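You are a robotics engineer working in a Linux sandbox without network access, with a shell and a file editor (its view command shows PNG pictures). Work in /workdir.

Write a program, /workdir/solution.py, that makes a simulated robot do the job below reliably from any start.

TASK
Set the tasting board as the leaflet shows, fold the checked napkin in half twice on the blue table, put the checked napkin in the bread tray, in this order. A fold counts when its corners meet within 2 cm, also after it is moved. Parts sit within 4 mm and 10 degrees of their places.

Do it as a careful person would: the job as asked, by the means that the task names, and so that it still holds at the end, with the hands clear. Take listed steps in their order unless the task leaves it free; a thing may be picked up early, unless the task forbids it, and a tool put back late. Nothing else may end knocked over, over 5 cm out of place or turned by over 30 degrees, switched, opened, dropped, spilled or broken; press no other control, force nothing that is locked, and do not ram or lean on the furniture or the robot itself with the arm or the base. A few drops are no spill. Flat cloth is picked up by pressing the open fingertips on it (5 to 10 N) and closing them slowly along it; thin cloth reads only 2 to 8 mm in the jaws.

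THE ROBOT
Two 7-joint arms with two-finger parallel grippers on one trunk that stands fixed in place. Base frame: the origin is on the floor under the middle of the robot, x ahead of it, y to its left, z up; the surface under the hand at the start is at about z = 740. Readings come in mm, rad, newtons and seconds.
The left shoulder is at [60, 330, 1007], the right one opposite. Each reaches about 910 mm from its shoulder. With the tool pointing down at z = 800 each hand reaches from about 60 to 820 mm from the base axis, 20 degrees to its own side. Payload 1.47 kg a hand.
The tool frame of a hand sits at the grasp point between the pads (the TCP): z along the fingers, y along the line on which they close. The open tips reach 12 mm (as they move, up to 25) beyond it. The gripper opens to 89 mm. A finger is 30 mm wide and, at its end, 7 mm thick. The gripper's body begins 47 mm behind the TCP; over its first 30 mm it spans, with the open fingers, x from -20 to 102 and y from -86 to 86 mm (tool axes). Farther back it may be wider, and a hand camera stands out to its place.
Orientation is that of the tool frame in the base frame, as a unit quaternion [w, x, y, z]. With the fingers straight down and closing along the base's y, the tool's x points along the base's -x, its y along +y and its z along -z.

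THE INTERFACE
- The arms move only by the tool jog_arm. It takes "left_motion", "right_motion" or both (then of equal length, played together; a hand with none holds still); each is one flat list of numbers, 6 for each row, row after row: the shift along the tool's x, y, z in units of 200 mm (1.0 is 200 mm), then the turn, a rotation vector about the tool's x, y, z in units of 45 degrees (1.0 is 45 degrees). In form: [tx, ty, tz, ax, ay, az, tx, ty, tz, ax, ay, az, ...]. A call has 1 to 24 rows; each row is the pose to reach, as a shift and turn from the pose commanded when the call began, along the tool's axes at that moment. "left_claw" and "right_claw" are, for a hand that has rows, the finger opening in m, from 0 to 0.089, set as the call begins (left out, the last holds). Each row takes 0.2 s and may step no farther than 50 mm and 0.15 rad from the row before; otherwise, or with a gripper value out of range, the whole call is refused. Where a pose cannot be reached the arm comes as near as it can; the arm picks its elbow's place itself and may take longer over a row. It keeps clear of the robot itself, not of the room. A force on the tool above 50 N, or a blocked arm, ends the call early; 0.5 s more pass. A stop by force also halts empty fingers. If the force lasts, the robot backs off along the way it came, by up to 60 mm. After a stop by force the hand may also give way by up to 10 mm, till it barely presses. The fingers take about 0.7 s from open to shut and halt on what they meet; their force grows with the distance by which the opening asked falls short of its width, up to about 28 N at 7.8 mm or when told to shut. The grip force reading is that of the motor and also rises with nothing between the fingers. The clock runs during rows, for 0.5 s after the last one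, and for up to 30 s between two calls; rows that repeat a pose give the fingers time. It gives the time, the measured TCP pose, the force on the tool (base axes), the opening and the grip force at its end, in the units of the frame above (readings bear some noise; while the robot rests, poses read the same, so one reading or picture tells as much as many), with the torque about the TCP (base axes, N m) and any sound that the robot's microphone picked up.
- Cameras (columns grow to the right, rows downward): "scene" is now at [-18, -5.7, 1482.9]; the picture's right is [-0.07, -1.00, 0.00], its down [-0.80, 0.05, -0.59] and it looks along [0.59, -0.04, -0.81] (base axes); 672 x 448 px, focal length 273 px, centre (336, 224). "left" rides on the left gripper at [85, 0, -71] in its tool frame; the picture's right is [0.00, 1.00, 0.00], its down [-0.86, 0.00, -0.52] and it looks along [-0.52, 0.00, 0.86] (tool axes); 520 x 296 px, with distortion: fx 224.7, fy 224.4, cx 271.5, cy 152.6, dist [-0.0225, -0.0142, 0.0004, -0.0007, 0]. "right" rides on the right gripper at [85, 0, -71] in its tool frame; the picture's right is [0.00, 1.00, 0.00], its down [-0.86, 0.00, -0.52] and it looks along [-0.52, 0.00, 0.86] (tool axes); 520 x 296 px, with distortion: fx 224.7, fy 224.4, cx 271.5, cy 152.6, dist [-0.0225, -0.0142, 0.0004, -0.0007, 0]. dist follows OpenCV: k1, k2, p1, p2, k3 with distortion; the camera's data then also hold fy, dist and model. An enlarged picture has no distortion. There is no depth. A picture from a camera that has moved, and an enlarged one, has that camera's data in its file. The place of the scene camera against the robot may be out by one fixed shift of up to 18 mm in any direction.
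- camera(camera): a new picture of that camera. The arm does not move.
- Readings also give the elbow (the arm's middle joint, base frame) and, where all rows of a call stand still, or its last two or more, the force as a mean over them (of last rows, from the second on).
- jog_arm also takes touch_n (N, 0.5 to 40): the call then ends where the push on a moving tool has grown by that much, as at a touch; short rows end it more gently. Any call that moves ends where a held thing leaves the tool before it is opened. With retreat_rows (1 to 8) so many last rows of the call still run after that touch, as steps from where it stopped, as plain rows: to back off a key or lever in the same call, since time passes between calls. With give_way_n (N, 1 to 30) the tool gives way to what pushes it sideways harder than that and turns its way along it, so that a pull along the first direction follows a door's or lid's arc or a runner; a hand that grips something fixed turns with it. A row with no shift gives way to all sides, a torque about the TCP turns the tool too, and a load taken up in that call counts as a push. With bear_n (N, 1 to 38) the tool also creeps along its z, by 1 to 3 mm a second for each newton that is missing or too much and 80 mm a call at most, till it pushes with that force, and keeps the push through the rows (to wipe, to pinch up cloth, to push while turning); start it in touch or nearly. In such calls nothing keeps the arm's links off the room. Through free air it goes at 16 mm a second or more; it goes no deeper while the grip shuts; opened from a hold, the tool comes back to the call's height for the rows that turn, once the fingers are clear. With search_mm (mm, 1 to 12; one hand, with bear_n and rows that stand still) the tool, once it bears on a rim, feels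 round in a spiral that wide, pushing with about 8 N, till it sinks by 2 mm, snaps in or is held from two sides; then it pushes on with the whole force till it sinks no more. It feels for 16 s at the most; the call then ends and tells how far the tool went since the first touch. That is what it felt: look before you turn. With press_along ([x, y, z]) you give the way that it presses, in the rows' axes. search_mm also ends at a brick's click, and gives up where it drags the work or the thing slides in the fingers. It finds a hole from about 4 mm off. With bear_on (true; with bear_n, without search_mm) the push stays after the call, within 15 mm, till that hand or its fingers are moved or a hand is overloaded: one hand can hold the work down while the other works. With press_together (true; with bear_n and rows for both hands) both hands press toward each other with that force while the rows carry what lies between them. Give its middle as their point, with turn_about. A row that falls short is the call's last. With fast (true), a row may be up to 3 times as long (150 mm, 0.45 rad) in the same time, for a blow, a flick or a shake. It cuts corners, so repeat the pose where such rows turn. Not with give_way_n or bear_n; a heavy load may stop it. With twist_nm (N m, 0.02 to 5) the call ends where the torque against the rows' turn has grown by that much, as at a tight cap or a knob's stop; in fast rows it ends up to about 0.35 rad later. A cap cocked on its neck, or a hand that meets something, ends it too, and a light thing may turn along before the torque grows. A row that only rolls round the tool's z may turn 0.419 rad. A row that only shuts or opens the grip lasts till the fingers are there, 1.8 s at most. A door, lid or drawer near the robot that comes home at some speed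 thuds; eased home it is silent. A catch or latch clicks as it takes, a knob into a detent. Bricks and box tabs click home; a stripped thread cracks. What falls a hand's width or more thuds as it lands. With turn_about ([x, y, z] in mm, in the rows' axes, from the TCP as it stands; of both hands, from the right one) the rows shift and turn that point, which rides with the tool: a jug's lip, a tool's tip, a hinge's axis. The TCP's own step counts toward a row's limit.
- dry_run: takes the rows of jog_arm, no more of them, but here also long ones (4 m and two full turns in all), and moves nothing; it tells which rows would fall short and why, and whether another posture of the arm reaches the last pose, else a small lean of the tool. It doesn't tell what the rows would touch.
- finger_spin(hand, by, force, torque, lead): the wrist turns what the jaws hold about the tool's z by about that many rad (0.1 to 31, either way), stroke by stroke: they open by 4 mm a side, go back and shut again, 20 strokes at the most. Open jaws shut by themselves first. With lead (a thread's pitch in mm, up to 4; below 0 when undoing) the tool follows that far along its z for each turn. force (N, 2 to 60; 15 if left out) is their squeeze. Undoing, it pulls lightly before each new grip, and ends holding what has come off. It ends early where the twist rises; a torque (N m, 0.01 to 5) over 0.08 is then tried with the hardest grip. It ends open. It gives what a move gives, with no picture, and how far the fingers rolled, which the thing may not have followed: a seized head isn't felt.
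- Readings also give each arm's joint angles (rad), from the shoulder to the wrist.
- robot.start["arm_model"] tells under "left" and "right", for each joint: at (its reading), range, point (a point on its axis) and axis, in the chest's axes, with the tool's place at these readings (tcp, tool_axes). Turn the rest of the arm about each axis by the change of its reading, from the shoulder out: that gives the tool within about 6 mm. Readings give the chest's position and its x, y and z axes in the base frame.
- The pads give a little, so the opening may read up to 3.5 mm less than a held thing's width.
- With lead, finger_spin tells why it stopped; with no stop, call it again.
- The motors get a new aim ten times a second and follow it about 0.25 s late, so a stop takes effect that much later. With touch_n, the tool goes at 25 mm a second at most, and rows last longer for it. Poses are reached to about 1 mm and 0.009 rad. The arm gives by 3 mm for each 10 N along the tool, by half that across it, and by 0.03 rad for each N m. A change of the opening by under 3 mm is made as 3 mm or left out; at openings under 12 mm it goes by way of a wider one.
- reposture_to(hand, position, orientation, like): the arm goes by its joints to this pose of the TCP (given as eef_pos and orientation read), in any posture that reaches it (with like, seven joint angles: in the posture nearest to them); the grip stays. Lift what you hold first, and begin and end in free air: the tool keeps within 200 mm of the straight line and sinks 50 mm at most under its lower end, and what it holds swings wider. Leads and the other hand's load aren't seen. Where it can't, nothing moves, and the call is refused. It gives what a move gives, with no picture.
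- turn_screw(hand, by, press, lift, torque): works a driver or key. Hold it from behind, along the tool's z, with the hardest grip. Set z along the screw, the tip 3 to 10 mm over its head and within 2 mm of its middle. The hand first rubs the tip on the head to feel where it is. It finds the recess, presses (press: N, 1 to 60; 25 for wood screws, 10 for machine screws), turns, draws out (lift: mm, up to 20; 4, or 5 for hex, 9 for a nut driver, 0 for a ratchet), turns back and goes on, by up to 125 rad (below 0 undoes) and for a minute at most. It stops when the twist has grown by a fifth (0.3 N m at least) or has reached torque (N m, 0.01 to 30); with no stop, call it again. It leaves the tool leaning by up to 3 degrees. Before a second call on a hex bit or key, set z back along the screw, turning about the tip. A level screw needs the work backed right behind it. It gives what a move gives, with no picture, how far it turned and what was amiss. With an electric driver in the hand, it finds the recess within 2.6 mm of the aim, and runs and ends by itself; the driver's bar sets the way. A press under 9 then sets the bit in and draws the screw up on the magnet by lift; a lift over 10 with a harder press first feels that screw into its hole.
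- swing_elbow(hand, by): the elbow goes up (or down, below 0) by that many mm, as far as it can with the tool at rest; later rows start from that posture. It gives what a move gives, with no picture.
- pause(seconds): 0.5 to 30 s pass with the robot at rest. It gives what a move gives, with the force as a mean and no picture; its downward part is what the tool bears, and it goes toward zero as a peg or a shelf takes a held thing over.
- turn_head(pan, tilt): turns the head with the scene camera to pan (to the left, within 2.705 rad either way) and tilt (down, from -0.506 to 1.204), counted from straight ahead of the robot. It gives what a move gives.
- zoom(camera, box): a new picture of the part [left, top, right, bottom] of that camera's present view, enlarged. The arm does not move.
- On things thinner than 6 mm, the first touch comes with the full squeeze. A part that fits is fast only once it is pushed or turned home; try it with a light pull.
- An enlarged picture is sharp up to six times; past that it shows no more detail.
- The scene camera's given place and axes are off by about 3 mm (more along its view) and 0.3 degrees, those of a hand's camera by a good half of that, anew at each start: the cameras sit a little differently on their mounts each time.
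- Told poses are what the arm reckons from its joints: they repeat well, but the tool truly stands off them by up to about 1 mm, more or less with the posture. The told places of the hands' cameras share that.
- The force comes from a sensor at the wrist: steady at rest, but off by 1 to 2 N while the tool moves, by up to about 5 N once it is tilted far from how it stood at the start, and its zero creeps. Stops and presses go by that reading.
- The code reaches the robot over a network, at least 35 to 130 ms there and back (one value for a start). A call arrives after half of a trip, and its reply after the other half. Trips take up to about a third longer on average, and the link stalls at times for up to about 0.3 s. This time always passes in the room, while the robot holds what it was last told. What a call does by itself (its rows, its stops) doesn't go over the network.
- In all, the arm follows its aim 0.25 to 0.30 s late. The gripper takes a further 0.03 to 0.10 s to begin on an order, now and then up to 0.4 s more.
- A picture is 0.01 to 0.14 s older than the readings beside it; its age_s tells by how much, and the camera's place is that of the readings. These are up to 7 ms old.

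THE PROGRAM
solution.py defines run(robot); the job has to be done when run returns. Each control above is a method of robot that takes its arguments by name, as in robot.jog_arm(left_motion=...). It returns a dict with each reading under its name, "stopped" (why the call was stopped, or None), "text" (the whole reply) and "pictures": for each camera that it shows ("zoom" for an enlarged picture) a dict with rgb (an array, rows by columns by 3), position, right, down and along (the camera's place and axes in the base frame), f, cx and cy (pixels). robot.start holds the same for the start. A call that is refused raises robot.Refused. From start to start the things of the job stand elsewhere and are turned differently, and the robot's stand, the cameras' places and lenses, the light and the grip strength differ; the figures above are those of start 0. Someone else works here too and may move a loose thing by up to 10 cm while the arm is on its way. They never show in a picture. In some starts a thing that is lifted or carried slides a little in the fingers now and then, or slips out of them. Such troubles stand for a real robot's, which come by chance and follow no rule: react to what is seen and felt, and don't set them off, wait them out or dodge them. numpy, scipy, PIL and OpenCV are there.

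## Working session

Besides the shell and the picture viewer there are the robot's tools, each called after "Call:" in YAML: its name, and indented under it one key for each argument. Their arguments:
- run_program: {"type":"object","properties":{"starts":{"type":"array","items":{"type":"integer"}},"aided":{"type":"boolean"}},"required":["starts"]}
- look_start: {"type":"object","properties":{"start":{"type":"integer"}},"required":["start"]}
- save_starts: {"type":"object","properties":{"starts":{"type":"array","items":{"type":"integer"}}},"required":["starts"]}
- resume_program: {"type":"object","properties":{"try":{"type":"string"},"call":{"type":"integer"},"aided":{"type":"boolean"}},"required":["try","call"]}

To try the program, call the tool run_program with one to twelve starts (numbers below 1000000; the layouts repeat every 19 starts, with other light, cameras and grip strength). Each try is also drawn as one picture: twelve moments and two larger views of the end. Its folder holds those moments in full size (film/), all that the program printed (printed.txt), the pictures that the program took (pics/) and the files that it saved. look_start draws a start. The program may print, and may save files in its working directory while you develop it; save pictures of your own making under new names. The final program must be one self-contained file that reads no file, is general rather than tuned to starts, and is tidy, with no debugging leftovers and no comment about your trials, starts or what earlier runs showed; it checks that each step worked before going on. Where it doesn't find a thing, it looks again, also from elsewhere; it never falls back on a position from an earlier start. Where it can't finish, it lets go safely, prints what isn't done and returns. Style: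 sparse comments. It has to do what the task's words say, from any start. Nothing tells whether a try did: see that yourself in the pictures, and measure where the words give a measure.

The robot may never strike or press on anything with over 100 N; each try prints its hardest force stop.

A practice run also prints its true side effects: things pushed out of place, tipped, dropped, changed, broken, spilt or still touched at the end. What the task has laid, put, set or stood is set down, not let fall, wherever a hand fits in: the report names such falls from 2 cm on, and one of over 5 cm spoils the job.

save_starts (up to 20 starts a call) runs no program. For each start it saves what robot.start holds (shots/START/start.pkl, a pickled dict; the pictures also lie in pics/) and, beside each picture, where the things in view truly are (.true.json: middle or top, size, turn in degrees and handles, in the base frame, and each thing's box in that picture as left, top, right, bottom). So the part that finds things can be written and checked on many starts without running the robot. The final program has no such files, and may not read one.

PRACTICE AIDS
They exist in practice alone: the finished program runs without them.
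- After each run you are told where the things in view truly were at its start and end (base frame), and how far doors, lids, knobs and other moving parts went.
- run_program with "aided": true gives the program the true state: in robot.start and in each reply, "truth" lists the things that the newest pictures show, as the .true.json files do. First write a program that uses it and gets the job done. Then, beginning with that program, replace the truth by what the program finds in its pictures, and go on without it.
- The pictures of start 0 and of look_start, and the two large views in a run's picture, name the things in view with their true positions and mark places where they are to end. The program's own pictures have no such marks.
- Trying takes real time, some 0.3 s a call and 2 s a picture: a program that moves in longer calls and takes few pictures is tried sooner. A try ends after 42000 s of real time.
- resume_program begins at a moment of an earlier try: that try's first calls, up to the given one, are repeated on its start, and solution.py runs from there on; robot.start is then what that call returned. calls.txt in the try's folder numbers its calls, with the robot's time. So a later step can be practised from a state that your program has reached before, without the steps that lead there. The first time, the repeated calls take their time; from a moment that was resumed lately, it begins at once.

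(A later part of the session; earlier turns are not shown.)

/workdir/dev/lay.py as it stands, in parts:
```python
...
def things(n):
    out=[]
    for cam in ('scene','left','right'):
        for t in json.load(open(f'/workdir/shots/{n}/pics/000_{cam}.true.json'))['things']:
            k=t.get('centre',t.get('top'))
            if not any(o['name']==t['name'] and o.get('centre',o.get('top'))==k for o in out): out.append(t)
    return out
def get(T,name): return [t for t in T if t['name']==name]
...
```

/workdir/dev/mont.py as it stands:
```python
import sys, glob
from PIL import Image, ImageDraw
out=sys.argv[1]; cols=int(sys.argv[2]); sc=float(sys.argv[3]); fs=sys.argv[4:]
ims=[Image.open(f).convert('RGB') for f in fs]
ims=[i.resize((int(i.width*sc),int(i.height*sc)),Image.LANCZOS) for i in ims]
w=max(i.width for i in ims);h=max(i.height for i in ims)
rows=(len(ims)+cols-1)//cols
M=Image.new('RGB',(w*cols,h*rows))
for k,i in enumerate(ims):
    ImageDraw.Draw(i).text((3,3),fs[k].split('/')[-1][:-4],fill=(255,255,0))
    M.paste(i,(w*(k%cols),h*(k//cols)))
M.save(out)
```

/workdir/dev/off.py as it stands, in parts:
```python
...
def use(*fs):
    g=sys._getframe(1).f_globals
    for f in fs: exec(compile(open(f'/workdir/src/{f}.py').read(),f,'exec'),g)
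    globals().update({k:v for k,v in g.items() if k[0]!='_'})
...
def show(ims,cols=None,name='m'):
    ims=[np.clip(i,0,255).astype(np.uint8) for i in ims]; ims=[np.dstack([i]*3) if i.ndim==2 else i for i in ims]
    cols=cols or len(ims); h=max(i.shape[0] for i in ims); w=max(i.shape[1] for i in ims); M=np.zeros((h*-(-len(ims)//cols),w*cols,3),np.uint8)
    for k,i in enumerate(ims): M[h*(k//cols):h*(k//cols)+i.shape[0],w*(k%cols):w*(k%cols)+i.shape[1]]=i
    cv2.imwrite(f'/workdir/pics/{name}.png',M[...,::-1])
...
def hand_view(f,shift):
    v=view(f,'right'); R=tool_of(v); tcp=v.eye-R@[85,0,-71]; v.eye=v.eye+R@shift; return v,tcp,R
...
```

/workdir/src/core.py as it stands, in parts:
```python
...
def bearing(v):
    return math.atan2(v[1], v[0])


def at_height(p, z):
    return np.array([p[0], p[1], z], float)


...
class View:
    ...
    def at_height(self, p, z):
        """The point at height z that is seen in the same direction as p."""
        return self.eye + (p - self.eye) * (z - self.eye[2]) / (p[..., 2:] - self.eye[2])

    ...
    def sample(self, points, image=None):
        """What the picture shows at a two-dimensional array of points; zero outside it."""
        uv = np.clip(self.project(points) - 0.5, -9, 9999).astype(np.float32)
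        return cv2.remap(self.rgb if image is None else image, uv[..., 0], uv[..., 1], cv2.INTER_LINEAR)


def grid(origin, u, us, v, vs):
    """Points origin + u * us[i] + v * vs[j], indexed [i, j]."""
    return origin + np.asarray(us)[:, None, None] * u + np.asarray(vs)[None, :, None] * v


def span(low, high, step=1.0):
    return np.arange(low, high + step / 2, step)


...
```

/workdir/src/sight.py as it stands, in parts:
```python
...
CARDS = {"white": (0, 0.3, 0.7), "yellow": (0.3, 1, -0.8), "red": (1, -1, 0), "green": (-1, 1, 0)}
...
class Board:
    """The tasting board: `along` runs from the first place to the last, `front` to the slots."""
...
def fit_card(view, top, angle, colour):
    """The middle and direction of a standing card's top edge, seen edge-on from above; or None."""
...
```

```bash
cd /workdir && cat src/sight.py
```

```text
# ---------------------------------------------------------------- seeing the board and its parts

BOARD_SIZE, BOARD_TOP, SEAT = (296.0, 108.0), 762.0, 749.0
PLACES = (-108.0, -36.0, 36.0, 108.0)
RIM_RADIUS, RIM_HEIGHT = 24.8, 86.3
CARD_WIDTH, CARD_HEIGHT, RACK_SEAT = 44.0, 50.0, 745.0
CARDS = {"white": (0, 0.3, 0.7), "yellow": (0.3, 1, -0.8), "red": (1, -1, 0), "green": (-1, 1, 0)}


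def is_table(rgb):
    r, g, b = channels(rgb)
    return (b > 1.3 * r) & (b > 1.15 * g)


def blobs(mask, least):
    labels = ndimage.label(mask)[0]
    return [labels == i for i in 1 + np.flatnonzero(np.bincount(labels.ravel())[1:] > least)]


def hull(mask):
    filled = np.zeros(mask.shape, np.uint8)
    if mask.any():
        cv2.fillConvexPoly(filled, cv2.convexHull(cv2.findNonZero(mask.astype(np.uint8))), 1)
    return filled > 0


def table_top(rgb):
    """The table with all that stands on it, in a picture from above."""
    blue = ndimage.binary_opening(is_table(rgb), iterations=2)
    return hull(np.any([np.zeros_like(blue)] + blobs(blue, blue.sum() / 20), 0))


def has_colour(rgb, colour):
    r, g, b = channels(rgb)
    if colour == "white":
        return (r < 1.14 * g) & (b > 0.79 * g) & (b < 1.12 * g) & (g > 72)
    if colour == "yellow":
        return (b < 0.47 * g) & (r > g) & (r < 1.42 * g) & (g > 50)
    if colour == "red":
        return (r > 2.15 * g) & (r > 50)
    return (g > 1.3 * r) & (g > 1.2 * b)


def fit_edges(view, centre, angle, marks, reaches):
    """Shifts and turns a model till its marks lie on edges; also counts those that do.

    A mark is a point, its outward normal and the mix of log colours that rises across it.
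    """
    points, normals, mixes = (np.array(m, float) for m in zip(*marks))
    for reach in reaches:
        turn = Rotation.from_rotvec(angle * UP)
        p, n, steps = turn.apply(points), turn.apply(normals), span(-reach, reach, 0.2)
        colours = np.log(view.sample(centre + p[:, None] + steps[:, None] * n[:, None]) + 6)
        rise = ndimage.gaussian_filter1d((colours * mixes[:, None]).sum(2), 3, axis=1, order=1)
        clear = (rise.max(1) > 0.015) & view.sees(centre + p, 4)
        if clear.sum() < 12:
            return centre, angle, 0
        found = np.array([peak(r) for r in rise]) * 0.2 - reach
        change, good = robust_solve(np.c_[n[:, :2], np.cross(p, n)[:, 2]][clear], found[clear], 0.5)
        centre, angle = centre + [*change[:2], 0], angle + change[2]
    return centre, angle, good.sum()


def outline_marks(view, centre, angle, size):
    """Marks on the silhouette of a wooden block that stands on the table, its top's middle at `centre`."""
    marks = []
    for n, t, depth, length in ((X, Y, *size), (-X, Y, *size), (Y, X, *size[::-1]), (-Y, X, *size[::-1])):
        facing = (view.eye - centre) @ heading(angle + bearing(n)) > depth / 2
        edge = n * depth / 2 + facing * (TABLE - centre[2]) * UP
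        marks += [(edge + s * t, n, [-0.5, 0, 0.5]) for s in span(24 - length / 2, length / 2 - 24, 6)]
    return marks


def find_block(view, size, top):
    """Middle and turn of the wooden block of that size on the blue table."""
    points = grid((top + TABLE) / 2 * UP, X, span(100, 1000, 4), Y, span(-850, 850, 4))
    rgb = view.sample(points)
    r, g, b = channels(rgb)
    wood = ((r > 1.3 * b) & (g > 1.08 * b) & (r < 2.2 * g) & table_top(rgb)).astype(np.float32)
    table = is_table(rgb).astype(np.float32)
    offsets = grid(np.zeros(3), X, span(-220, 220, 4), Y, span(-220, 220, 4))
    best = (0.0, None, None)
    for angle in span(0, PI, PI / 45):
        out = np.max([np.abs(offsets @ heading(angle + a)) - s / 2 for a, s in zip((0, PI / 2), size)], 0)
        inside, band = (m.astype(np.float32) / m.sum() for m in (out < 0, (out > 6) & (out < 26)))
        score = cv2.filter2D(wood, -1, inside - band) + 0.3 * cv2.filter2D(table, -1, band)
        if score.max() > best[0]:
            best = (score.max(), at_height(points.reshape(-1, 3)[score.argmax()], top), angle)
    if best[0] < 0.55:
        raise Failed("the board or the tray is not in sight")
    return best[1:]


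class Board:
    """The tasting board: `along` runs from the first place to the last, `front` to the slots."""

    def __init__(self, centre, angle):
        self.centre, self.angle = centre, angle
        self.along, self.front = heading(angle), heading(angle - PI / 2)
        self.wells = [centre + u * self.along - 16 * self.front for u in PLACES]
        self.slots = [centre + u * self.along + 40 * self.front for u in PLACES]

    def distance(self, p):
        """How far p is outside the board's outline."""
        return np.max([abs((p - self.centre) @ a) - s / 2 for a, s in zip((self.along, self.front), BOARD_SIZE)], 0)

    def fitted(self, view, reaches, wells=range(4), slots=range(4)):
        """The board set on its outline and on those wells and slots, and how well it fits."""
        dark = [1 / 3] * 3
        marks = outline_marks(view, self.centre, self.angle, BOARD_SIZE)
        for k in wells:
            marks += [([PLACES[k], 16, 0] + 23.5 * heading(a), heading(a), dark) for a in span(0, 6.1, PI / 14)]
        for k, s in itertools.product(slots, (-1, 1)):
            marks += [([PLACES[k] + u, s * 2.25 - 40, 0], s * Y, dark) for u in span(-20, 20, 2.5)]
            marks += [([PLACES[k] + s * 23, v - 40, 0], s * X, dark) for v in span(-1.2, 1.2, 0.3)]
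        centre, angle, count = fit_edges(view, self.centre, self.angle, marks, reaches)
        return Board(centre, angle), count


def goldness(rgb):
    return np.log((rgb[..., 1] + 6) / (rgb[..., 2] + 6))


def find_rims(view, centre, radius):
    """Clearness and middle of the level gold rims at the height of `centre`, the clearest first."""
    steps = span(-radius - 30, radius + 30)
    points = grid(centre, X, steps, Y, steps)
    gold = cv2.GaussianBlur(goldness(view.sample(points)), (0, 0), 0.6)
    score = np.zeros_like(gold)
    for a in span(0, 6.2, PI / 20):
        inner, on, outer = (np.roll(gold, -np.round((RIM_RADIUS + d) * heading(a)[:2]).astype(int), (0, 1))
                            for d in (-3.5, 0, 3.5))
        score += np.clip(on - np.maximum(inner, outer), -0.05, 0.1) / 4
    score = cv2.GaussianBlur(score, (0, 0), 0.5)[30:-30, 30:-30]
    points, rims = points[30:-30, 30:-30], []
    while score.max() > 0.25:
        rims.append((score.max(), points.reshape(-1, 3)[score.argmax()]))
        score[np.linalg.norm(points - rims[-1][1], axis=2) < 35] = 0
    return rims


def fit_rim(view, centre, reach=5.0, tolerance=3.0):
    """The middle of the rim near `centre`, or None. Its size tells if it is at another height."""
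    height = centre[2]
    normals = np.array([heading(a) for a in span(0, 6.2, PI / 36)])
    for reach in (reach, 3.0, 2.0):
        steps = span(-reach - 3, reach + 3, 0.2)
        gold = goldness(view.sample(centre + (RIM_RADIUS + steps)[:, None] * normals[:, None]))
        ridge = -ndimage.gaussian_filter1d(gold, 5, axis=1, order=2)[:, 15:-15]
        clear = (ridge.max(1) > 0.001) & view.sees(centre + (RIM_RADIUS + reach) * normals, 4)
        if clear.sum() < 20:
            return None
        found = np.array([peak(r) for r in ridge]) * 0.2 - reach
        change, good = robust_solve(np.c_[normals[:, :2], np.ones(len(found))][clear], found[clear], 0.5)
        centre = view.eye + (centre + [*change[:2], 0] - view.eye) * RIM_RADIUS / (RIM_RADIUS + change[2])
    if abs(centre[2] - height) < tolerance:
        centre = view.at_height(centre, height)
    return centre if good.sum() >= 24 else None


def long_side(points):
    _, (a, b), degrees = cv2.minAreaRect(points[:, :2].astype(np.float32))
    return math.radians(degrees) + (PI / 2 if a < b else 0)


def fit_card(view, top, angle, colour):
    """The middle and direction of a standing card's top edge, seen edge-on from above; or None."""
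    def level(along, across):
        points = grid(top, heading(away), along, heading(away + PI / 2), across)
        return np.log(view.sample(points) + 6) @ CARDS[colour]

    away, fall = wrap(angle, bearing(top - view.eye), PI), -np.array(CARDS[colour])
    sides = [([u, s * 1.5, 0], s * Y, fall) for s in (-1, 1) for u in span(-16, 14, 2)]
    end = [([CARD_WIDTH / 2, v, 0], X, fall) for v in span(-0.8, 0.8, 0.2)]
    across = ndimage.gaussian_filter1d(level(span(-12, 8), span(-15, 15, 0.5)).mean(0), 2)
    top = top + (peak(across) / 2 - 15) * heading(away + PI / 2)
    top, away, _ = fit_edges(view, top, away, sides, (3,))
    along = level(span(0, 45, 0.5), span(-0.5, 0.5, 0.5)).mean(1)
    top = top + (np.argmax(along < np.median(along[:16]) - 0.25) / 2 - CARD_WIDTH / 2) * heading(away)
    top, away, count = fit_edges(view, top, away, sides + end, (2.5, 1.5))
    return (top, wrap(away, angle, PI)) if count >= 24 else None


def card_face(view, near, colour):
    """The points of the table's level at which a picture shows the card's colour."""
    points = grid(at_height(near, TABLE + 3), X, span(-70, 70), Y, span(-70, 70))
    mask = ndimage.binary_opening(has_colour(view.sample(points), colour), iterations=2)
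    patches = [points[m] for m in blobs(ndimage.binary_closing(mask, iterations=2), 300)]
    return min(patches, key=lambda p: apart(p.mean(0), near)) if patches else None


def fit_flat_card(view, face, colour):
    """The middle of a card that lies flat on the bare table and the way to its top, where the print is; or None."""
    fall = -np.array(CARDS[colour])
    marks = [([s * CARD_HEIGHT / 2, v, 0], s * X, fall) for s in (-1, 1) for v in span(-18, 18, 3)]
    marks += [([u, s * CARD_WIDTH / 2, 0], s * Y, fall) for s in (-1, 1) for u in span(-18, 18, 3)]
    fits = [fit_edges(view, face.mean(0), long_side(face) + a, marks, (7, 3, 2)) for a in (0, PI / 2)]
    middle, angle, count = max(fits, key=lambda fit: fit[2])
    up, side = heading(angle), heading(angle + PI / 2)
    around = is_table(view.sample(grid(middle, up, span(-30, 30, 3), side, [-40, -30, 30, 40])))
    if count < 32 or around.mean() < 0.8:
        return None
    face = np.log(view.sample(grid(middle, up, span(-21, 21, 0.5), side, span(-18, 18, 0.5))) + 6)
    ink = np.square(face - np.median(face, (0, 1))).sum((1, 2))
    return middle, angle + (PI if ink[:42].sum() > ink[43:].sum() else 0)


def stripe_end(view, p, along, mix, play):
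    """The end of a level stripe of card thickness that runs back from near p, within `play` to the side."""
    across, us, vs = np.cross(UP, along), span(-16, 10, 0.2), span(-play - 2.6, play + 2.6, 0.2)
    level = np.log(view.sample(grid(p, along, us, across, vs)) + 20) @ mix
    rise = ndimage.gaussian_filter1d(level[10:45].mean(0), 2, order=1)
    side = 13 + peak(rise[5:-21] - rise[21:-5])
    fall = -ndimage.gaussian_filter1d(level[:, round(side) - 3:round(side) + 4].mean(1), 2, order=1)
    if fall.max() < 0.02:
        raise Failed("the card is not beside its slot")
    return p + (us[0] + 0.2 * peak(fall)) * along + (vs[0] + 0.2 * side) * across


def card_to_slot(view, foot, outward, board, k):
    """The shift and turn that take a card, which stands on the wood beside its slot, over that slot.

    Both are measured at their ends that face the camera; `outward` points that way along the card.
    """
    front = [([u, -BOARD_SIZE[1] / 2, 0], -Y, [-0.5, 0, 0.5]) for u in span(-144, 144, 1.5)]
    board = Board(*fit_edges(view, board.centre, board.angle, front, (6, 2))[:2])
    turn = wrap(board.angle - bearing(outward), 0, PI)
    along = heading(bearing(outward) + turn)
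    card = stripe_end(view, foot + CARD_WIDTH / 2 * outward, outward, list(CARDS.values())[k], 3)
    slot = stripe_end(view, board.slots[k] + 23 * along, along, [-0.5, -0.5, 0], 0)
    return (slot - 23 * along) - (card - CARD_WIDTH / 2 * outward), turn


def find_board(view, before):
    """The board as the scene camera sees it, the same way round as before."""
    centre, angle = find_block(view, BOARD_SIZE, BOARD_TOP)
    guesses = [Board(centre, angle), Board(centre, angle + PI)]
    if before:
        guesses = [Board(centre, wrap(angle, before.angle, PI)), before]
    board, count = max((g.fitted(view, (12, 5, 2)) for g in guesses), key=lambda fit: fit[1])
    if count < (50 if before else 110):
        raise Failed("the board is not in sight")
    return board


class Survey:
    """The right half of the table: the board, the glasses, the cards and the room between them."""

    def __init__(self, arms, board=None):
        arms.park(["right"], {"right": 1.5 * PI})
        self.middle = middle = np.array([500.0, -360.0, TABLE])
        self.view = view = arms.look("scene", [middle, middle + 100 * UP], 320, tiles=2)
        self.board = find_board(view, board)
        self.points = grid(middle, X, span(-380, 380, 2), Y, span(-380, 380, 2))
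        rgb = view.sample(self.points)
        self.bare = 2 * ndimage.distance_transform_edt(ndimage.binary_closing(is_table(rgb), iterations=2))
        self.table = table_top(rgb)
        napkin = Cloth(view, middle, 380, 2.0)
        self.free = ~(ndimage.binary_dilation(napkin.mask, iterations=4) & (napkin.area > 4000))
        behind = self.points[..., 0] > self.board.centre[0] - 60
        paper = has_colour(rgb, "white") & self.table & self.free & behind & ~self.through_glasses(view)
        paper = largest(ndimage.binary_closing(ndimage.binary_opening(paper, iterations=2), iterations=5))
        paper = hull(paper) & (paper.sum() > 1200)
        self.leaflet = 2 * ndimage.distance_transform_edt(paper)
        self.free &= ~ndimage.binary_dilation(paper, iterations=3)
        self.glasses, self.cards = [], {}
        self.add(view)

    def through_glasses(self, view):
        heights = span(SEAT, SEAT + 90, 10)
        return np.any([apart(view.at_height(self.points, z), well) < 31 for z in heights for well in self.board.wells], 0)

    def add(self, view):
        """Notes the glasses and cards in a picture that are not known yet."""
        for _, rim in find_rims(view, self.middle + RIM_HEIGHT * UP, 380):
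            raised = view.at_height(rim, SEAT + RIM_HEIGHT)
            rim = raised if self.board.distance(raised) < 0 else rim
            if len(self.glasses) < 4 and all(apart(rim, g) > 40 for g in self.glasses):
                self.glasses.append(rim)
        rgb = view.sample(self.points)
        for colour in CARDS.keys() - self.cards.keys():
            mask = has_colour(rgb, colour) & self.free
            if colour == "white":
                mask &= ~self.through_glasses(view)
            mask = ndimage.binary_opening(ndimage.binary_closing(mask, iterations=2), iterations=2)
            patches = [m for m in blobs(mask, 60) if m.sum() < 900 and self.table[m].all()]
            if patches:
                patch = self.points[max(patches, key=lambda m: np.sum(rgb[m].max(1) - 80 * (colour == "white")))]
                place = view.at_height(patch.mean(0), RACK_SEAT + 30)
                self.cards[colour] = (at_height(place, RACK_SEAT + CARD_HEIGHT), long_side(patch))

    def loose_glasses(self, filled):
        return [g for g in self.glasses if all(apart(g, self.board.wells[k]) > 35 for k in filled)]

    def search(self, arms, found):
        """Goes over the table with the hand's camera till `found` holds."""
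        for x, y in ((350, -560), (350, -400), (350, -240), (620, -240), (620, -400), (620, -560)):
            if found():
                return
            arms.move({"right": within_reach("right", np.array([x, y, 990.0]), 1.5 * PI)}, {"right": 89}, rest=2)
            self.add(arms.look("right"))
        if not found():
            raise Failed("a glass or card is not in sight")

    def value(self, image, p):
        index = (np.asarray(p) - self.points[0, 0])[..., :2] / 2
        return ndimage.map_coordinates(image, np.moveaxis(np.atleast_2d(index), -1, 0), order=1, mode="nearest")
```

```bash
cd /workdir && cat src/cloth.py && cat dev/m_board.py dev/m_cloth.py dev/resumed.py && cat dev/off.py && ls && ls dev
```

```text
# ---------------------------------------------------------------- seeing the napkin

CHECK = 15.0
CLOTH = TABLE + 1


def largest(mask):
    labels, count = ndimage.label(mask)
    return labels == 1 + np.argmax(np.bincount(labels.ravel())[1:]) if count else mask


class Cloth:
    """The napkin's outline and checks as a picture shows them around a point."""

    def __init__(self, view, near, radius, step=1.0):
        self.view, self.origin, self.radius, self.step = view, np.array(near, float), radius, step
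        steps = span(-radius, radius, step)
        points = grid(self.origin, X, steps, Y, steps)
        r, g, b = channels(cv2.GaussianBlur(view.sample(points), (0, 0), 0.8))
        red = ndimage.binary_opening((r > 2 * g) & (g < 1.4 * b) & (r > 25), np.ones((int(4 / step),) * 2))
        near_red = ndimage.distance_transform_edt(~red) * step < 25 if red.any() else red
        mask = near_red & (r > 0.88 * b) & ((g < 1.33 * b) | (r > 2 * g)) & ((r > 1.3 * g) | (r > 60))
        mask = ndimage.binary_opening(mask & view.sees(points), np.ones((int(3 / step),) * 2))
        self.mask = ndimage.binary_fill_holes(largest(ndimage.binary_closing(mask, np.ones((3, 3)))))
        self.points = points[self.mask]
        self.area = len(self.points) * step ** 2

    def frame(self):
        """Middle, forward and leftward axes and size of the rectangle round the outline."""
        angle = wrap(math.radians(cv2.minAreaRect(self.points[:, :2].astype(np.float32))[2]), 0, PI / 2)
        ahead, left = heading(angle), heading(angle + PI / 2)
        uv = (self.points - self.origin) @ np.array([ahead, left]).T
        middle = (uv.min(0) + uv.max(0)) / 2
        return self.origin + middle[0] * ahead + middle[1] * left, ahead, left, np.ptp(uv, axis=0)

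    def corner(self, outward):
        return self.points[np.argmax(self.points @ outward)] + 0.5 * self.step * unit(outward)

    def edge(self, p, outward, reach=25.0):
        """Where the outline crosses the line through p, within `reach` of it."""
        steps = span(-reach, reach, self.step / 2)
        index = (p + steps[:, None] * outward - self.origin)[:, :2] / self.step + self.radius / self.step
        inside = ndimage.map_coordinates(self.mask.astype(np.float32), index.T, order=1) > 0.5
        if not inside.any() or inside[-1]:
            raise Failed("the napkin's edge is not where it was")
        return p + steps[np.flatnonzero(inside)[-1]] * outward

    def check_line(self, p, along, band, sign=None):
        """The border between two checks nearest to p, and its sign: +1 where red follows white."""
        steps = span(-2.2 * CHECK, 2.2 * CHECK, 0.5)
        r, g, b = channels(self.view.sample(grid(p, along, steps, np.cross(UP, along), span(-band, band, 0.5))))
        redness, window = np.log(r / g).mean(1), np.hanning(len(steps))
        wave = np.sum(window * (redness - np.average(redness, weights=window)) * np.exp(-1j * PI * steps / CHECK))
        rising = -np.angle(wave) * CHECK / PI - CHECK / 2
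        offsets = {1: wrap(rising, 0, 2 * CHECK), -1: wrap(rising + CHECK, 0, 2 * CHECK)}
        sign = sign or min(offsets, key=lambda s: abs(offsets[s]))
        return p + offsets[sign] * along, sign


def find_cloth(arms, z=CLOTH):
    """The napkin as the scene camera sees it; the hands have to be out of the way."""
    rough = Cloth(arms.look("scene"), [520, 100, z], 600, 2.0)
    if rough.area < 8000:
        raise Failed("the napkin is not in sight")
    middle, _, _, size = rough.frame()
    radius = size.max() * 0.55 + 25
    return Cloth(arms.look("scene", middle, radius), middle, radius + 20)


# ---------------------------------------------------------------- handling the napkin

def fingertips_at(p, yaw, opening, lean=(0.0, 0.0)):
    """The pose that puts the lowest edge of the fingertips at p."""
    P = pose(p, yaw, lean)
    tool = axes(P)
    corner = -13 * np.sign(tool[2, 0]) if abs(tool[2, 0]) > 0.03 else 0.0
    return shifted(P, -tool @ [corner, 0, tip_reach(opening)])


def touch_down(arms, goals):
    """Lowers the hands, one after the other, till the fingertips touch."""
    arms.move({h: shifted(P, 11 * UP) for h, P in goals.items()})
    for h, P in goals.items():
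        if not arms.move({h: shifted(P, -10 * UP)}, touch_n=2.5):
            raise Failed("no surface under the fingertips")


def pinch(arms, goals, opening, force, stride, drift=np.zeros(3)):
    """Presses the open fingertips on the cloth and closes them along it.

    With `drift` the hand moves along, so that the finger on that side stays put.
    Returns the poses at the pinch.
    """
    def pressing(gap):
        now = {}
        for h, P in goals.items():
            down = axes(P)[:, 2]
            now[h] = shifted(P, drift * (opening - max(gap, 6)) / 2 + down * (arms.tcp(h)[2] - P[2]) / down[2])
        return now

    touch_down(arms, goals)
    arms.move(pressing(opening), rest=3, bear_n=force)
    for gap in [*np.linspace(opening, 14, math.ceil((opening - 14) / stride) + 1)[1:], 0]:
        arms.play({h: [P] for h, P in pressing(gap).items()}, {h: gap for h in goals}, bear_n=force)
    arms.grip({h: 0 for h in goals}, rest=0)
    base = pressing(0)
    arms.move({h: shifted(P, 12 * UP) for h, P in base.items()})
    return base


def holds_cloth(arms, hands):
    return all(1.0 < arms.width(h) < 13 for h in hands)


def let_go(arms, hands):
    arms.grip({h: 24 for h in hands}, rest=2)
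    arms.shift_by(hands, 100 * UP)


def lay_down(arms, base, way, hang, end, drag, tilt=0.0):
    """Lifts the pinched line till the halves hang together, and lays them down along `way`.

    The hands finish at the offset `end` from the pinch.
    """
    def route(points):
        return {h: [shifted(P, np.r_[end + (s - hang - drag) * way + z * UP, 0, -lean * tilt * way[:2]])
                    for s, z, lean in points] for h, P in base.items()}

    arms.follow({h: [shifted(P, (hang + 27) * UP)] for h, P in base.items()}, step=20)
    if not holds_cloth(arms, base):
        return False
    arms.follow(route([(-25, hang + 25, 0), (0, hang - 2, 0), (0.3 * hang, 0.72 * hang, 0.3),
                       (0.6 * hang, 0.42 * hang, 0.7), (0.85 * hang, 0.2 * hang, 1),
                       (hang + 0.3 * drag, 14, 1), (hang + drag, 10, 1)]), step=20)
    return holds_cloth(arms, base)


def first_fold(arms):
    """Lifts the napkin by its middle line and lays it down with the far half underneath.

    Returns the sign of the check line that crosses the strip in its middle.
    """
    rough = find_cloth(arms)
    middle, ahead, left, size = rough.frame()
    outward = {"left": left, "right": -left}
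    yaw = 1.5 * PI + bearing(ahead)
    arms.move({h: pose(at_height(middle + o * (size[1] / 2 - 25), 890), yaw) for h, o in outward.items()},
              {h: 89 for h in HANDS}, rest=2)
    seen, corners, sides = [], [], {}
    for h, o in outward.items():
        arms.calibrate_hand(h)
        sides[h] = Cloth(arms.look(h), middle + o * size[1] / 2, 250)
        for d in (o + ahead, o - ahead):
            seen.append(rough.corner(d))
            corners.append(sides[h].corner(d))
    far_left, near_left, far_right, near_right = corners
    arms.calibrate_scene(rough.view, seen, corners)
    across = rough.check_line((seen[1] + seen[3]) / 2 + 25 * ahead, left, 10)[1]
    spots, sign = {}, None
    for h, p in (("left", (far_left + near_left) / 2), ("right", (far_right + near_right) / 2)):
        spots[h], sign = sides[h].check_line(sides[h].edge(p, outward[h]) - 20.5 * outward[h], ahead, 10, sign)
    line = unit(spots["left"] - spots["right"])
    ahead = np.cross(line, UP)
    goals = {h: fingertips_at(p, 1.5 * PI + bearing(ahead), 40) for h, p in spots.items()}
    arms.move({h: shifted(P, 45 * UP) for h, P in goals.items()}, {h: 40 for h in HANDS})
    base = pinch(arms, goals, 40, 7, 40)
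    centre = (spots["left"] + spots["right"]) / 2
    free_edge = np.clip(370 - centre[0], -130, -15)
    held = holds_cloth(arms, HANDS) and lay_down(arms, base, ahead, 170, (free_edge + 154) * ahead, 50)
    let_go(arms, HANDS)
    if not held:
        raise Failed("the napkin slipped out")
    return across


def second_fold(arms, sign, tray):
    """Lifts the strip by the lower layer's edge and by the crease, and lays it down towards the tray."""
    arms.park(yaws={"left": PI, "right": 1.6 * PI})
    strip = find_cloth(arms)
    middle, ahead, left, size = strip.frame()
    near_left, near_right = strip.corner(left - ahead), strip.corner(-left - ahead)
    left = unit(near_left - near_right)
    ahead = np.cross(left, UP)
    tab = strip.edge((near_left + near_right) / 2, -ahead)
    ridge = strip.check_line(strip.edge(tab + size[0] * ahead, ahead, 35) - 26 * ahead, left, 10, sign)[0]
    goals = {"left": fingertips_at(ridge, PI + bearing(ahead), 66),
             "right": fingertips_at(tab + 4 * ahead, 2 * PI + bearing(ahead), 66, -0.1 * ahead[:2])}
    arms.move({h: shifted(P, 120 * UP) for h, P in goals.items()}, {h: 66 for h in HANDS})
    arms.move({h: shifted(P, 50 * UP) for h, P in goals.items()}, rest=2)
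    close = Cloth(arms.look("right", tab + 10 * ahead, 60), tab, 70, 0.5)
    tab = close.check_line(close.edge(tab, -ahead, 12) + 3 * ahead, left, 1.5, sign)[0]
    ends = [close.edge(tab + s * 36 * left, -ahead, 15) for s in (1, -1)]
    inward = np.cross(unit(ends[0] - ends[1]), UP)
    tab += ((ends[0] + ends[1]) / 2 - tab) @ inward * inward + 3.5 * inward
    close = Cloth(arms.look("left", ridge + 10 * ahead, 60), ridge, 70, 0.5)
    ridge = close.check_line(close.edge(ridge + 26 * ahead, ahead, 15) - 26 * ahead, left, 10, sign)[0]
    goals = {"left": fingertips_at(ridge, PI + bearing(ahead), 66),
             "right": fingertips_at(tab, 2 * PI + bearing(inward), 66, -0.1 * inward[:2])}
    base = pinch(arms, goals, 66, 8, 12)
    way = np.cross(UP, unit(ridge - tab))
    end = np.clip(150 - middle[1], 0, 125)
    held = holds_cloth(arms, HANDS) and lay_down(arms, base, way, 152, end * way, 45, TILT)
    let_go(arms, HANDS)
    if not held:
        raise Failed("the napkin slipped out")


def carry(arms, tray):
    """Takes the folded napkin by its spine and draws it low over the rim into the tray."""
    arms.park(yaws={"left": PI, "right": 1.5 * PI})
    packet = find_cloth(arms, CLOTH + 3)
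    middle, ahead, left, size = packet.frame()
    spine = packet.edge(middle + left * size[1] / 2, left)
    arms.move({"left": shifted(fingertips_at(spine, PI + bearing(ahead), 30), 120 * UP)}, {"left": 30})
    arms.shift_by(["left"], -60 * UP, rest=2)
    close = Cloth(arms.look("left", spine, 60), spine, 70, 0.5)
    ends = [close.edge(spine + s * 14 * ahead, left, 15) for s in (1, -1)]
    spine = (ends[0] + ends[1]) / 2
    goal = fingertips_at(spine - 7 * left - 2 * UP, PI + bearing(ahead), 30)
    base = pinch(arms, {"left": goal}, 30, 7, 12, -left)["left"]
    if not holds_cloth(arms, ["left"]):
        let_go(arms, ["left"])
        raise Failed("the napkin slipped out")
    centre, way = tray
    trail = 150.0
    start, finish = base[:3] - trail * left, centre + (80 - trail) * way
    pull = apart(start, finish)
    route = [shifted(base, 28 * UP + 6 * left)]
    for t in np.linspace(0, 1, 17)[1:]:
        ends = np.array([start, pull * left, finish, pull * way])
        p = np.array([2 * t**3 - 3 * t**2 + 1, t**3 - 2 * t**2 + t, 3 * t**2 - 2 * t**3, t**3 - t**2]) @ ends
        d = np.array([6 * t**2 - 6 * t, 3 * t**2 - 4 * t + 1, 6 * t - 6 * t**2, 3 * t**2 - 2 * t]) @ ends
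        p = p + trail * heading(bearing(d))
        route.append(pose(at_height(p, base[2] + np.interp(t, [0.8, 1], [45, 14])), PI / 2 + bearing(d)))
    arms.follow({"left": route}, step=20)
    let_go(arms, ["left"])


TILT = 0.0


_pd = press_down
def press_down(arms, goal, depth, below):
    m, c = _pd(arms, goal, depth, below)
    print(f'[{m:.1f} {c[0]:.0f},{c[1]:.0f}]' if abs(m) > 2 else '.', end=''); return m, c
_rh = rim_in_hand
def rim_in_hand(arms, view, e):
    r = _rh(arms, view, e)
    if np.abs(r - e).max() > 2.5: print('rim', (r - e).round(1), end='')
    return r
COUNTS=[]
_rb = refit_board
def refit_board(arms, view, board, wells, slots):
    r=_rb(arms, view, board, wells, slots)
    if r is None: print('nofit', end=' ')
    return r
_ff=fit_flat_card
def fit_flat_card(v,f,c):
    r=_ff(v,f,c); print('face',f.mean(0)[:2].round(),len(f),r and round(math.degrees(r[1]))); return r
_se=Survey.search
def search(self,arms,found):
    if not found(): print('SEARCH',end=' ')
    return _se(self,arms,found)
Survey.search=search
def run(robot):
    arms = Arms(robot)
    try:
        arms.calibrate_hand(R); arms.park(['left'])
        set_board(arms); arms.park([R]); print('DONE')
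    except (Failed, robot.Refused) as e: print('FAILED', e)

def variant(n):
    import os
    k=0
    while True:
        try: os.close(os.open(f'/tmp/variant_{k}',os.O_CREAT|os.O_EXCL)); return k%n
        except FileExistsError: k+=1
def truth(robot,name):
    for t in robot.camera(camera='scene')['truth']:
        if t['name']==name: return t
def report(robot,tag):
    C=np.array(truth(robot,'checked napkin')['own_corners']); m=C.mean(0)
    print(tag,'x',(C-m)[:,0].round().astype(int),'y',(C-m)[:,1].round().astype(int),'z',(C[:,2]-741).astype(int),'SPREAD',round(max(np.linalg.norm(p-q) for p in C for q in C))); return C
_pinch=pinch
def pinch(arms,goals,*a,**k):
    r=_pinch(arms,goals,*a,**k); print('  pinch',[(g[:2].round().astype(int).tolist(),arms.width(h)) for h,g in goals.items()]); return r
def run(robot):
    global TILT
    arms=Arms(robot); TILT=[0,0.5][variant(2)]; print('TILT',TILT)
    try:
        arms.park(yaws={'left':1.5*PI,'right':1.5*PI})
        t=truth(robot,'bread tray'); tray=(np.array(t['top'],float),heading(wrap(math.radians(t['yaw']),PI/2,PI/2)))
        sign=first_fold(arms); print('shift',{k:v.round(1).tolist() for k,v in arms.shift.items()},sign)
        C=np.array(truth(robot,'checked napkin')['own_corners']); print('top-lower',(C[0]-C[3])[:2],(C[1]-C[2])[:2])
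        second_fold(arms,sign,tray); report(robot,'fold2')
        carry(arms,tray); arms.park(['left']); C=report(robot,'tray'); d=C.mean(0)-tray[0]; print('corner in tray',round(d@tray[1]),round(d@np.cross(tray[1],UP)))
        arms.look('scene',tray[0],150)
    except (Failed,robot.Refused) as e: print('FAILED',e)


class Resumed:
    def __init__(s, robot):
        s.r = robot; pics = {c: robot.camera(camera=c)['pictures'][c] for c in ('scene', 'left', 'right')}
        s.start = dict(robot.pause(seconds=0.5), pictures=pics)
    def __getattr__(s, k): return getattr(s.r, k)
def variant(n):
    import os
    k=0
    while True:
        try: os.close(os.open(f'/tmp/variant_{k}',os.O_CREAT|os.O_EXCL)); return k%n
        except FileExistsError: k+=1
import sys,json,glob,math,numpy as np,cv2
sys.path.insert(0,'/workdir/dev')
def use(*fs):
    g=sys._getframe(1).f_globals
    for f in fs: exec(compile(open(f'/workdir/src/{f}.py').read(),f,'exec'),g)
    globals().update({k:v for k,v in g.items() if k[0]!='_'})
def pic(f):
    j=json.load(open(f[:-4]+'.json')); j['rgb']=cv2.imread(f)[...,::-1].copy(); return j
def zooms(run): return sorted(glob.glob(f'/workdir/runs/{run}/pics/*zoom.png'))
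def view(f,cam,shift=0.0):
    v=View(pic(f),shift); v.rgb*=colour_gain(pic(f.rsplit('/',1)[0]+f'/000_{cam}.png')['rgb']); return v
def show(ims,cols=None,name='m'):
    ims=[np.clip(i,0,255).astype(np.uint8) for i in ims]; ims=[np.dstack([i]*3) if i.ndim==2 else i for i in ims]
    cols=cols or len(ims); h=max(i.shape[0] for i in ims); w=max(i.shape[1] for i in ims); M=np.zeros((h*-(-len(ims)//cols),w*cols,3),np.uint8)
    for k,i in enumerate(ims): M[h*(k//cols):h*(k//cols)+i.shape[0],w*(k%cols):w*(k%cols)+i.shape[1]]=i
    cv2.imwrite(f'/workdir/pics/{name}.png',M[...,::-1])
MOUNT=np.array([[0,1,0],[-0.857,0,-0.516],[-0.516,0,0.857]])
def tool_of(v): 
    u,_,w=np.linalg.svd(v.axes.T@MOUNT); return u@w
def hand_view(f,shift):
    v=view(f,'right'); R=tool_of(v); tcp=v.eye-R@[85,0,-71]; v.eye=v.eye+R@shift; return v,tcp,R
def mosaics(run):
    Z=[f for f in zooms(run) if pic(f)['position'][2]>1400]; out=[]; i=0
    while i+3<len(Z):
        P=[pic(f) for f in Z[i:i+4]]
        if len({p['f'] for p in P})==1 and abs(P[0]['cx']-P[1]['cx']-672)<3:
            v=View(dict(P[0],rgb=np.vstack([np.hstack([P[0]['rgb'],P[1]['rgb']]),np.hstack([P[2]['rgb'],P[3]['rgb']])]))); v.rgb*=colour_gain(pic(f'/workdir/runs/{run}/pics/000_scene.png')['rgb']); v.name=Z[i][-12:-9]; out.append(v); i+=4
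        else: i+=1
    return out
class Fake:
    def __init__(s,v): s.v=v
    def park(s,*a,**k): pass
    def look(s,*a,**k): return s.v
__pycache__
dev
mk.sh
pics
runs
shots
solution.py
src
start0
b1.py
b2.py
dev_sum.py
e1.py
e10.py
e2.py
e3.py
e4.py
e5.py
e6.py
e7.py
e8.py
e9.py
ik.py
lay.py
lib0.py
lib1.py
lib2.py
m_board.py
m_cloth.py
m_flat.py
m_flat2.py
m_park.py
mont.py
off.py
resumed.py
t3.py
t4.py
t5.py
t6.py
t7.py
t_cal.py
t_sight.py
t_sight2.py
top.py
tops.py
viz.py
zs.py
```

```bash
cd /workdir && ls runs | tail -8 && for s in 13 9 12; do echo == $s; cat runs/063_start$s/printed.txt; done; P=runs; python3 dev/mont.py pics/m.png 3 0.8 runs/063_start13/pics/271_zoom.png runs/063_start9/pics/587_zoom.png runs/063_start12/pics/312_zoom.png runs/063_start12/pics/333_zoom.png runs/063_start9/pics/482_zoom.png runs/063_start9/pics/511_zoom.png
```

```text
060_start13
060_start3
061_start3
062_start3
063_start0
063_start12
063_start13
063_start9
== 13
....an arm was stopped: stopped in row 17 (right hand): the held thing left the tool; the commanded pose is now the measured one; trying again
face [ 460. -334.] 2165 356
face [ 509. -282.] 2167 90
.[2.9 68,-86]the white card does not stand in its slot; trying again
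it found no way there; nothing moved; trying again
SEARCH a glass or card is not in sight; trying again
SEARCH a glass or card is not in sight; giving up
FAILED a glass or card is not in sight
== 9
....an arm was stopped: stopped in row 17 (right hand): the held thing left the tool; the commanded pose is now the measured one; trying again
face [ 304. -328.] 2326 None
the white card is not where it was; trying again
face [ 305. -305.] 2312 None
the white card is not where it was; trying again
face [ 307. -306.] 2251 None
the white card is not where it was; trying again
face [ 311. -305.] 2151 13
face [ 471. -300.] 2182 90
..an arm was stopped: stopped in row 6 (right hand): the force on the tool passed its limit at 63 N (the readings are from after the stop); the commanded pose is now the measured one; trying again
....SEARCH the green card is not where it was; trying again
SEARCH the green card is not where it was; trying again
SEARCH an arm was stopped: stopped in row 17 (right hand): the held thing left the tool; the commanded pose is now the measured one; trying again
..the green card does not stand in its slot; trying again
SEARCH a glass or card is not in sight; giving up
FAILED a glass or card is not in sight
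== 12
....[3.4 1,-31][11.7 5,20][11.8 0,3].[5.9 -1,-19].an arm was stopped: stopped in row 16 (right hand): the held thing left the tool; the commanded pose is now the measured one; trying again
[-5.0 1,18][2.8 -6,12]an arm was stopped: stopped in row 2 (right hand): the force on the tool passed its limit at 50 N (the readings are from after the stop); the commanded pose is now the measured one; trying again
the red card is not where it was; trying again
the red card is not where it was; trying again
the red card is not where it was; giving up
FAILED the red card is not where it was
```

View /workdir/pics/m.png

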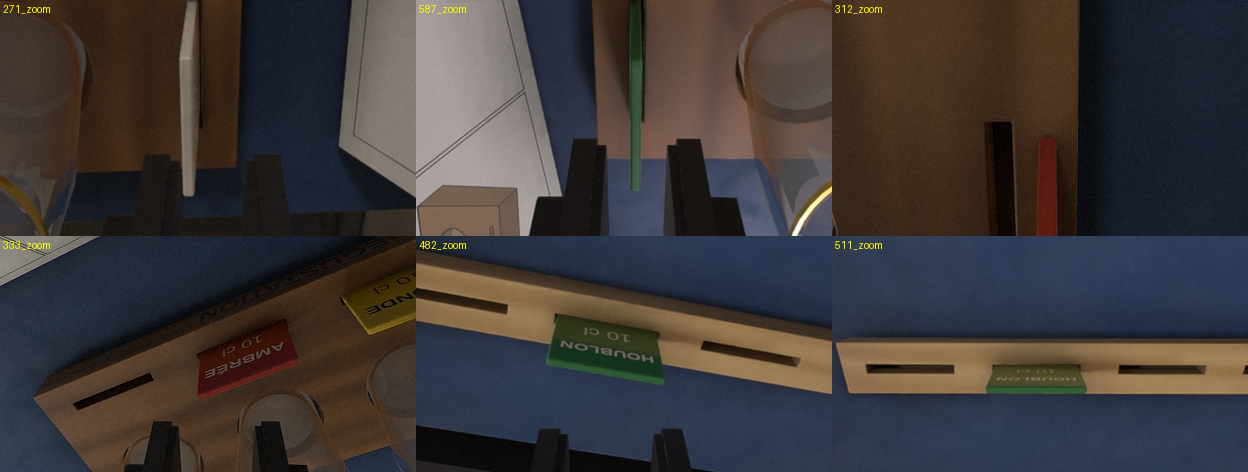

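```bash
cd /workdir && ls runs/063_start13 runs/060_start13; head -5 runs/063_start13/calls.txt; cat dev/t5.py; cat dev/t6.py
```

```text
runs/060_start13:
calls.txt
film
film.png
pics
printed.txt
solution.py

runs/063_start13:
calls.txt
film
film.png
pics
printed.txt
solution.py
1 0.1 s zoom
2 5.7 s jog_arm
3 6.7 s jog_arm
4 10.1 s jog_arm
5 11.4 s reposture_to
import sys; sys.path.insert(0,'/workdir/dev')
from off import *
from lay import things,get
use('core','cloth','sight')
np.set_printoptions(precision=0,suppress=True)
ims=[]
for run in sys.argv[1:]:
    n=int(run.split('start')[1])%19; B=get(things(n),'beer tasting board')[0]; T=Board(at_height(B['centre'],762),math.radians(B['yaw']))
    M=mosaics(run); b=Survey(Fake(M[0])).board
    rays=[unit(p-M[0].eye) for p in b.wells+b.slots]; A=np.vstack([np.eye(3)-np.outer(r,r) for r in rays]+[0.03*np.eye(3)]); bb=np.concatenate([(np.eye(3)-np.outer(r,r))@(p-M[0].eye) for r,p in zip(rays,T.wells+T.slots)]+[np.zeros(3)]); sh=robust_solve(A,bb,1.5)[0]
    print(run,'shift',sh); board=None
    for v in M:
        v.eye=v.eye+sh
        try: c,a=find_block(v,BOARD_SIZE,BOARD_TOP); S=Survey(Fake(v),board); board=S.board
        except Failed as e: print(v.name,e); continue
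        print(' ',v.name,'coarse',(c-T.centre)[:2],round(math.degrees(wrap(a-T.angle,0,PI))),'fit',(S.board.centre-T.centre)[:2],round(math.degrees(wrap(S.board.angle-T.angle))),'n',T.fitted(v,(3,2))[1],'flip',Board(T.centre,T.angle+PI).fitted(v,(3,2))[1],'g',len(S.glasses),[(k[0],v_[0][:2].astype(int).tolist()) for k,v_ in S.cards.items()])
    rgb=v.sample(S.points); r,g,b=channels(rgb); ims+=[rgb*1.5,np.dstack([S.free,S.table,S.leaflet>0])*255]
show([i[::-1,::-1] for i in ims],4)
import sys; sys.path.insert(0,'dev')
from off import *
use('core','cloth','sight')
def closeups(run):
    A=sorted(glob.glob(f'runs/{run}/pics/*.png')); out=[]
    for a,b in zip(A,A[1:]):
        if a.endswith('right.png') and b.endswith('zoom.png') and pic(b)['position'][2]<905: out.append((a,b))
    return out
if __name__=='__main__':
    ims=[]
    for run in sys.argv[1:]:
        for a,b in closeups(run):
            v=view(b,'right'); print(b[-12:-9],v.eye.round(1),end='; '); im=(v.rgb*1.4)[:,130:390].copy(); cv2.putText(im,b[-12:-9],(2,14),0,0.5,(255,255,0)); ims.append(im)
    show(ims,6)
```

```bash
cd /workdir && cat > dev/t8.py <<'E'
import sys; sys.path.insert(0,'/workdir/dev')
from off import *
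use('core','cloth','sight')
np.set_printoptions(precision=1,suppress=True)
for f,c in (('runs/063_start13/pics/271_zoom.png','white'),('runs/063_start9/pics/587_zoom.png','green')):
    v,tcp,Rm=hand_view(f,np.zeros(3)); print(tcp,Rm[:,2])
    top=at_height(tcp,799); angle=bearing(-Rm[:,0])
    _fe=fit_edges
    def fit_edges(*a):
        r=_fe(*a); print('  ',r); return r
    print(fit_card(v,top,angle,c)); fit_edges=_fe
E
python3 dev/t8.py
```

```text
[ 758.5 -464.8  853.3] [ 0.1 -0.  -1. ]
   (array([ 754.6, -464.8,  799. ]), np.float64(-1.5970566632749386), np.int64(12))
   (array([ 754.7, -462.2,  799. ]), np.float64(-1.600852209080194), np.int64(19))
None
[ 635.6 -236.1  847.1] [-0.  0. -1.]
   (array([ 634.4, -236. ,  799. ]), np.float64(1.4743496269159342), np.int64(32))
   (array([ 636.2, -216. ,  799. ]), np.float64(1.4832544029274701), np.int64(20))
None
```

```bash
cd /workdir && cat >> dev/t8.py <<'E'
from lay import things,get
ims=[]
for n,f,k,c in ((13,'runs/063_start13/pics/271_zoom.png',0,'white'),(9,'runs/063_start9/pics/587_zoom.png',3,'green')):
    B=get(things(n),'beer tasting board')[0]; T=Board(at_height(B['centre'],762),math.radians(B['yaw'])); print(T.slots[k],T.angle)
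    v,tcp,Rm=hand_view(f,np.zeros(3)); top=at_height(T.slots[k],799)
    im=v.sample(grid(top,T.along,span(-45,45,.25),T.front,span(-30,30,.25))); ims.append(im*1.3); ims.append(128+100*(np.log(im+6)@CARDS[c]-np.median(np.log(im+6)@CARDS[c])))
    print(fit_card(v,top,T.angle,c))
show(ims)
E
python3 dev/t8.py | tail -4
```

```text
[ 760. -465.  762.] 1.5707963267948966
None
[ 634.3 -235.9  762. ] 1.4835298641951802
None
```

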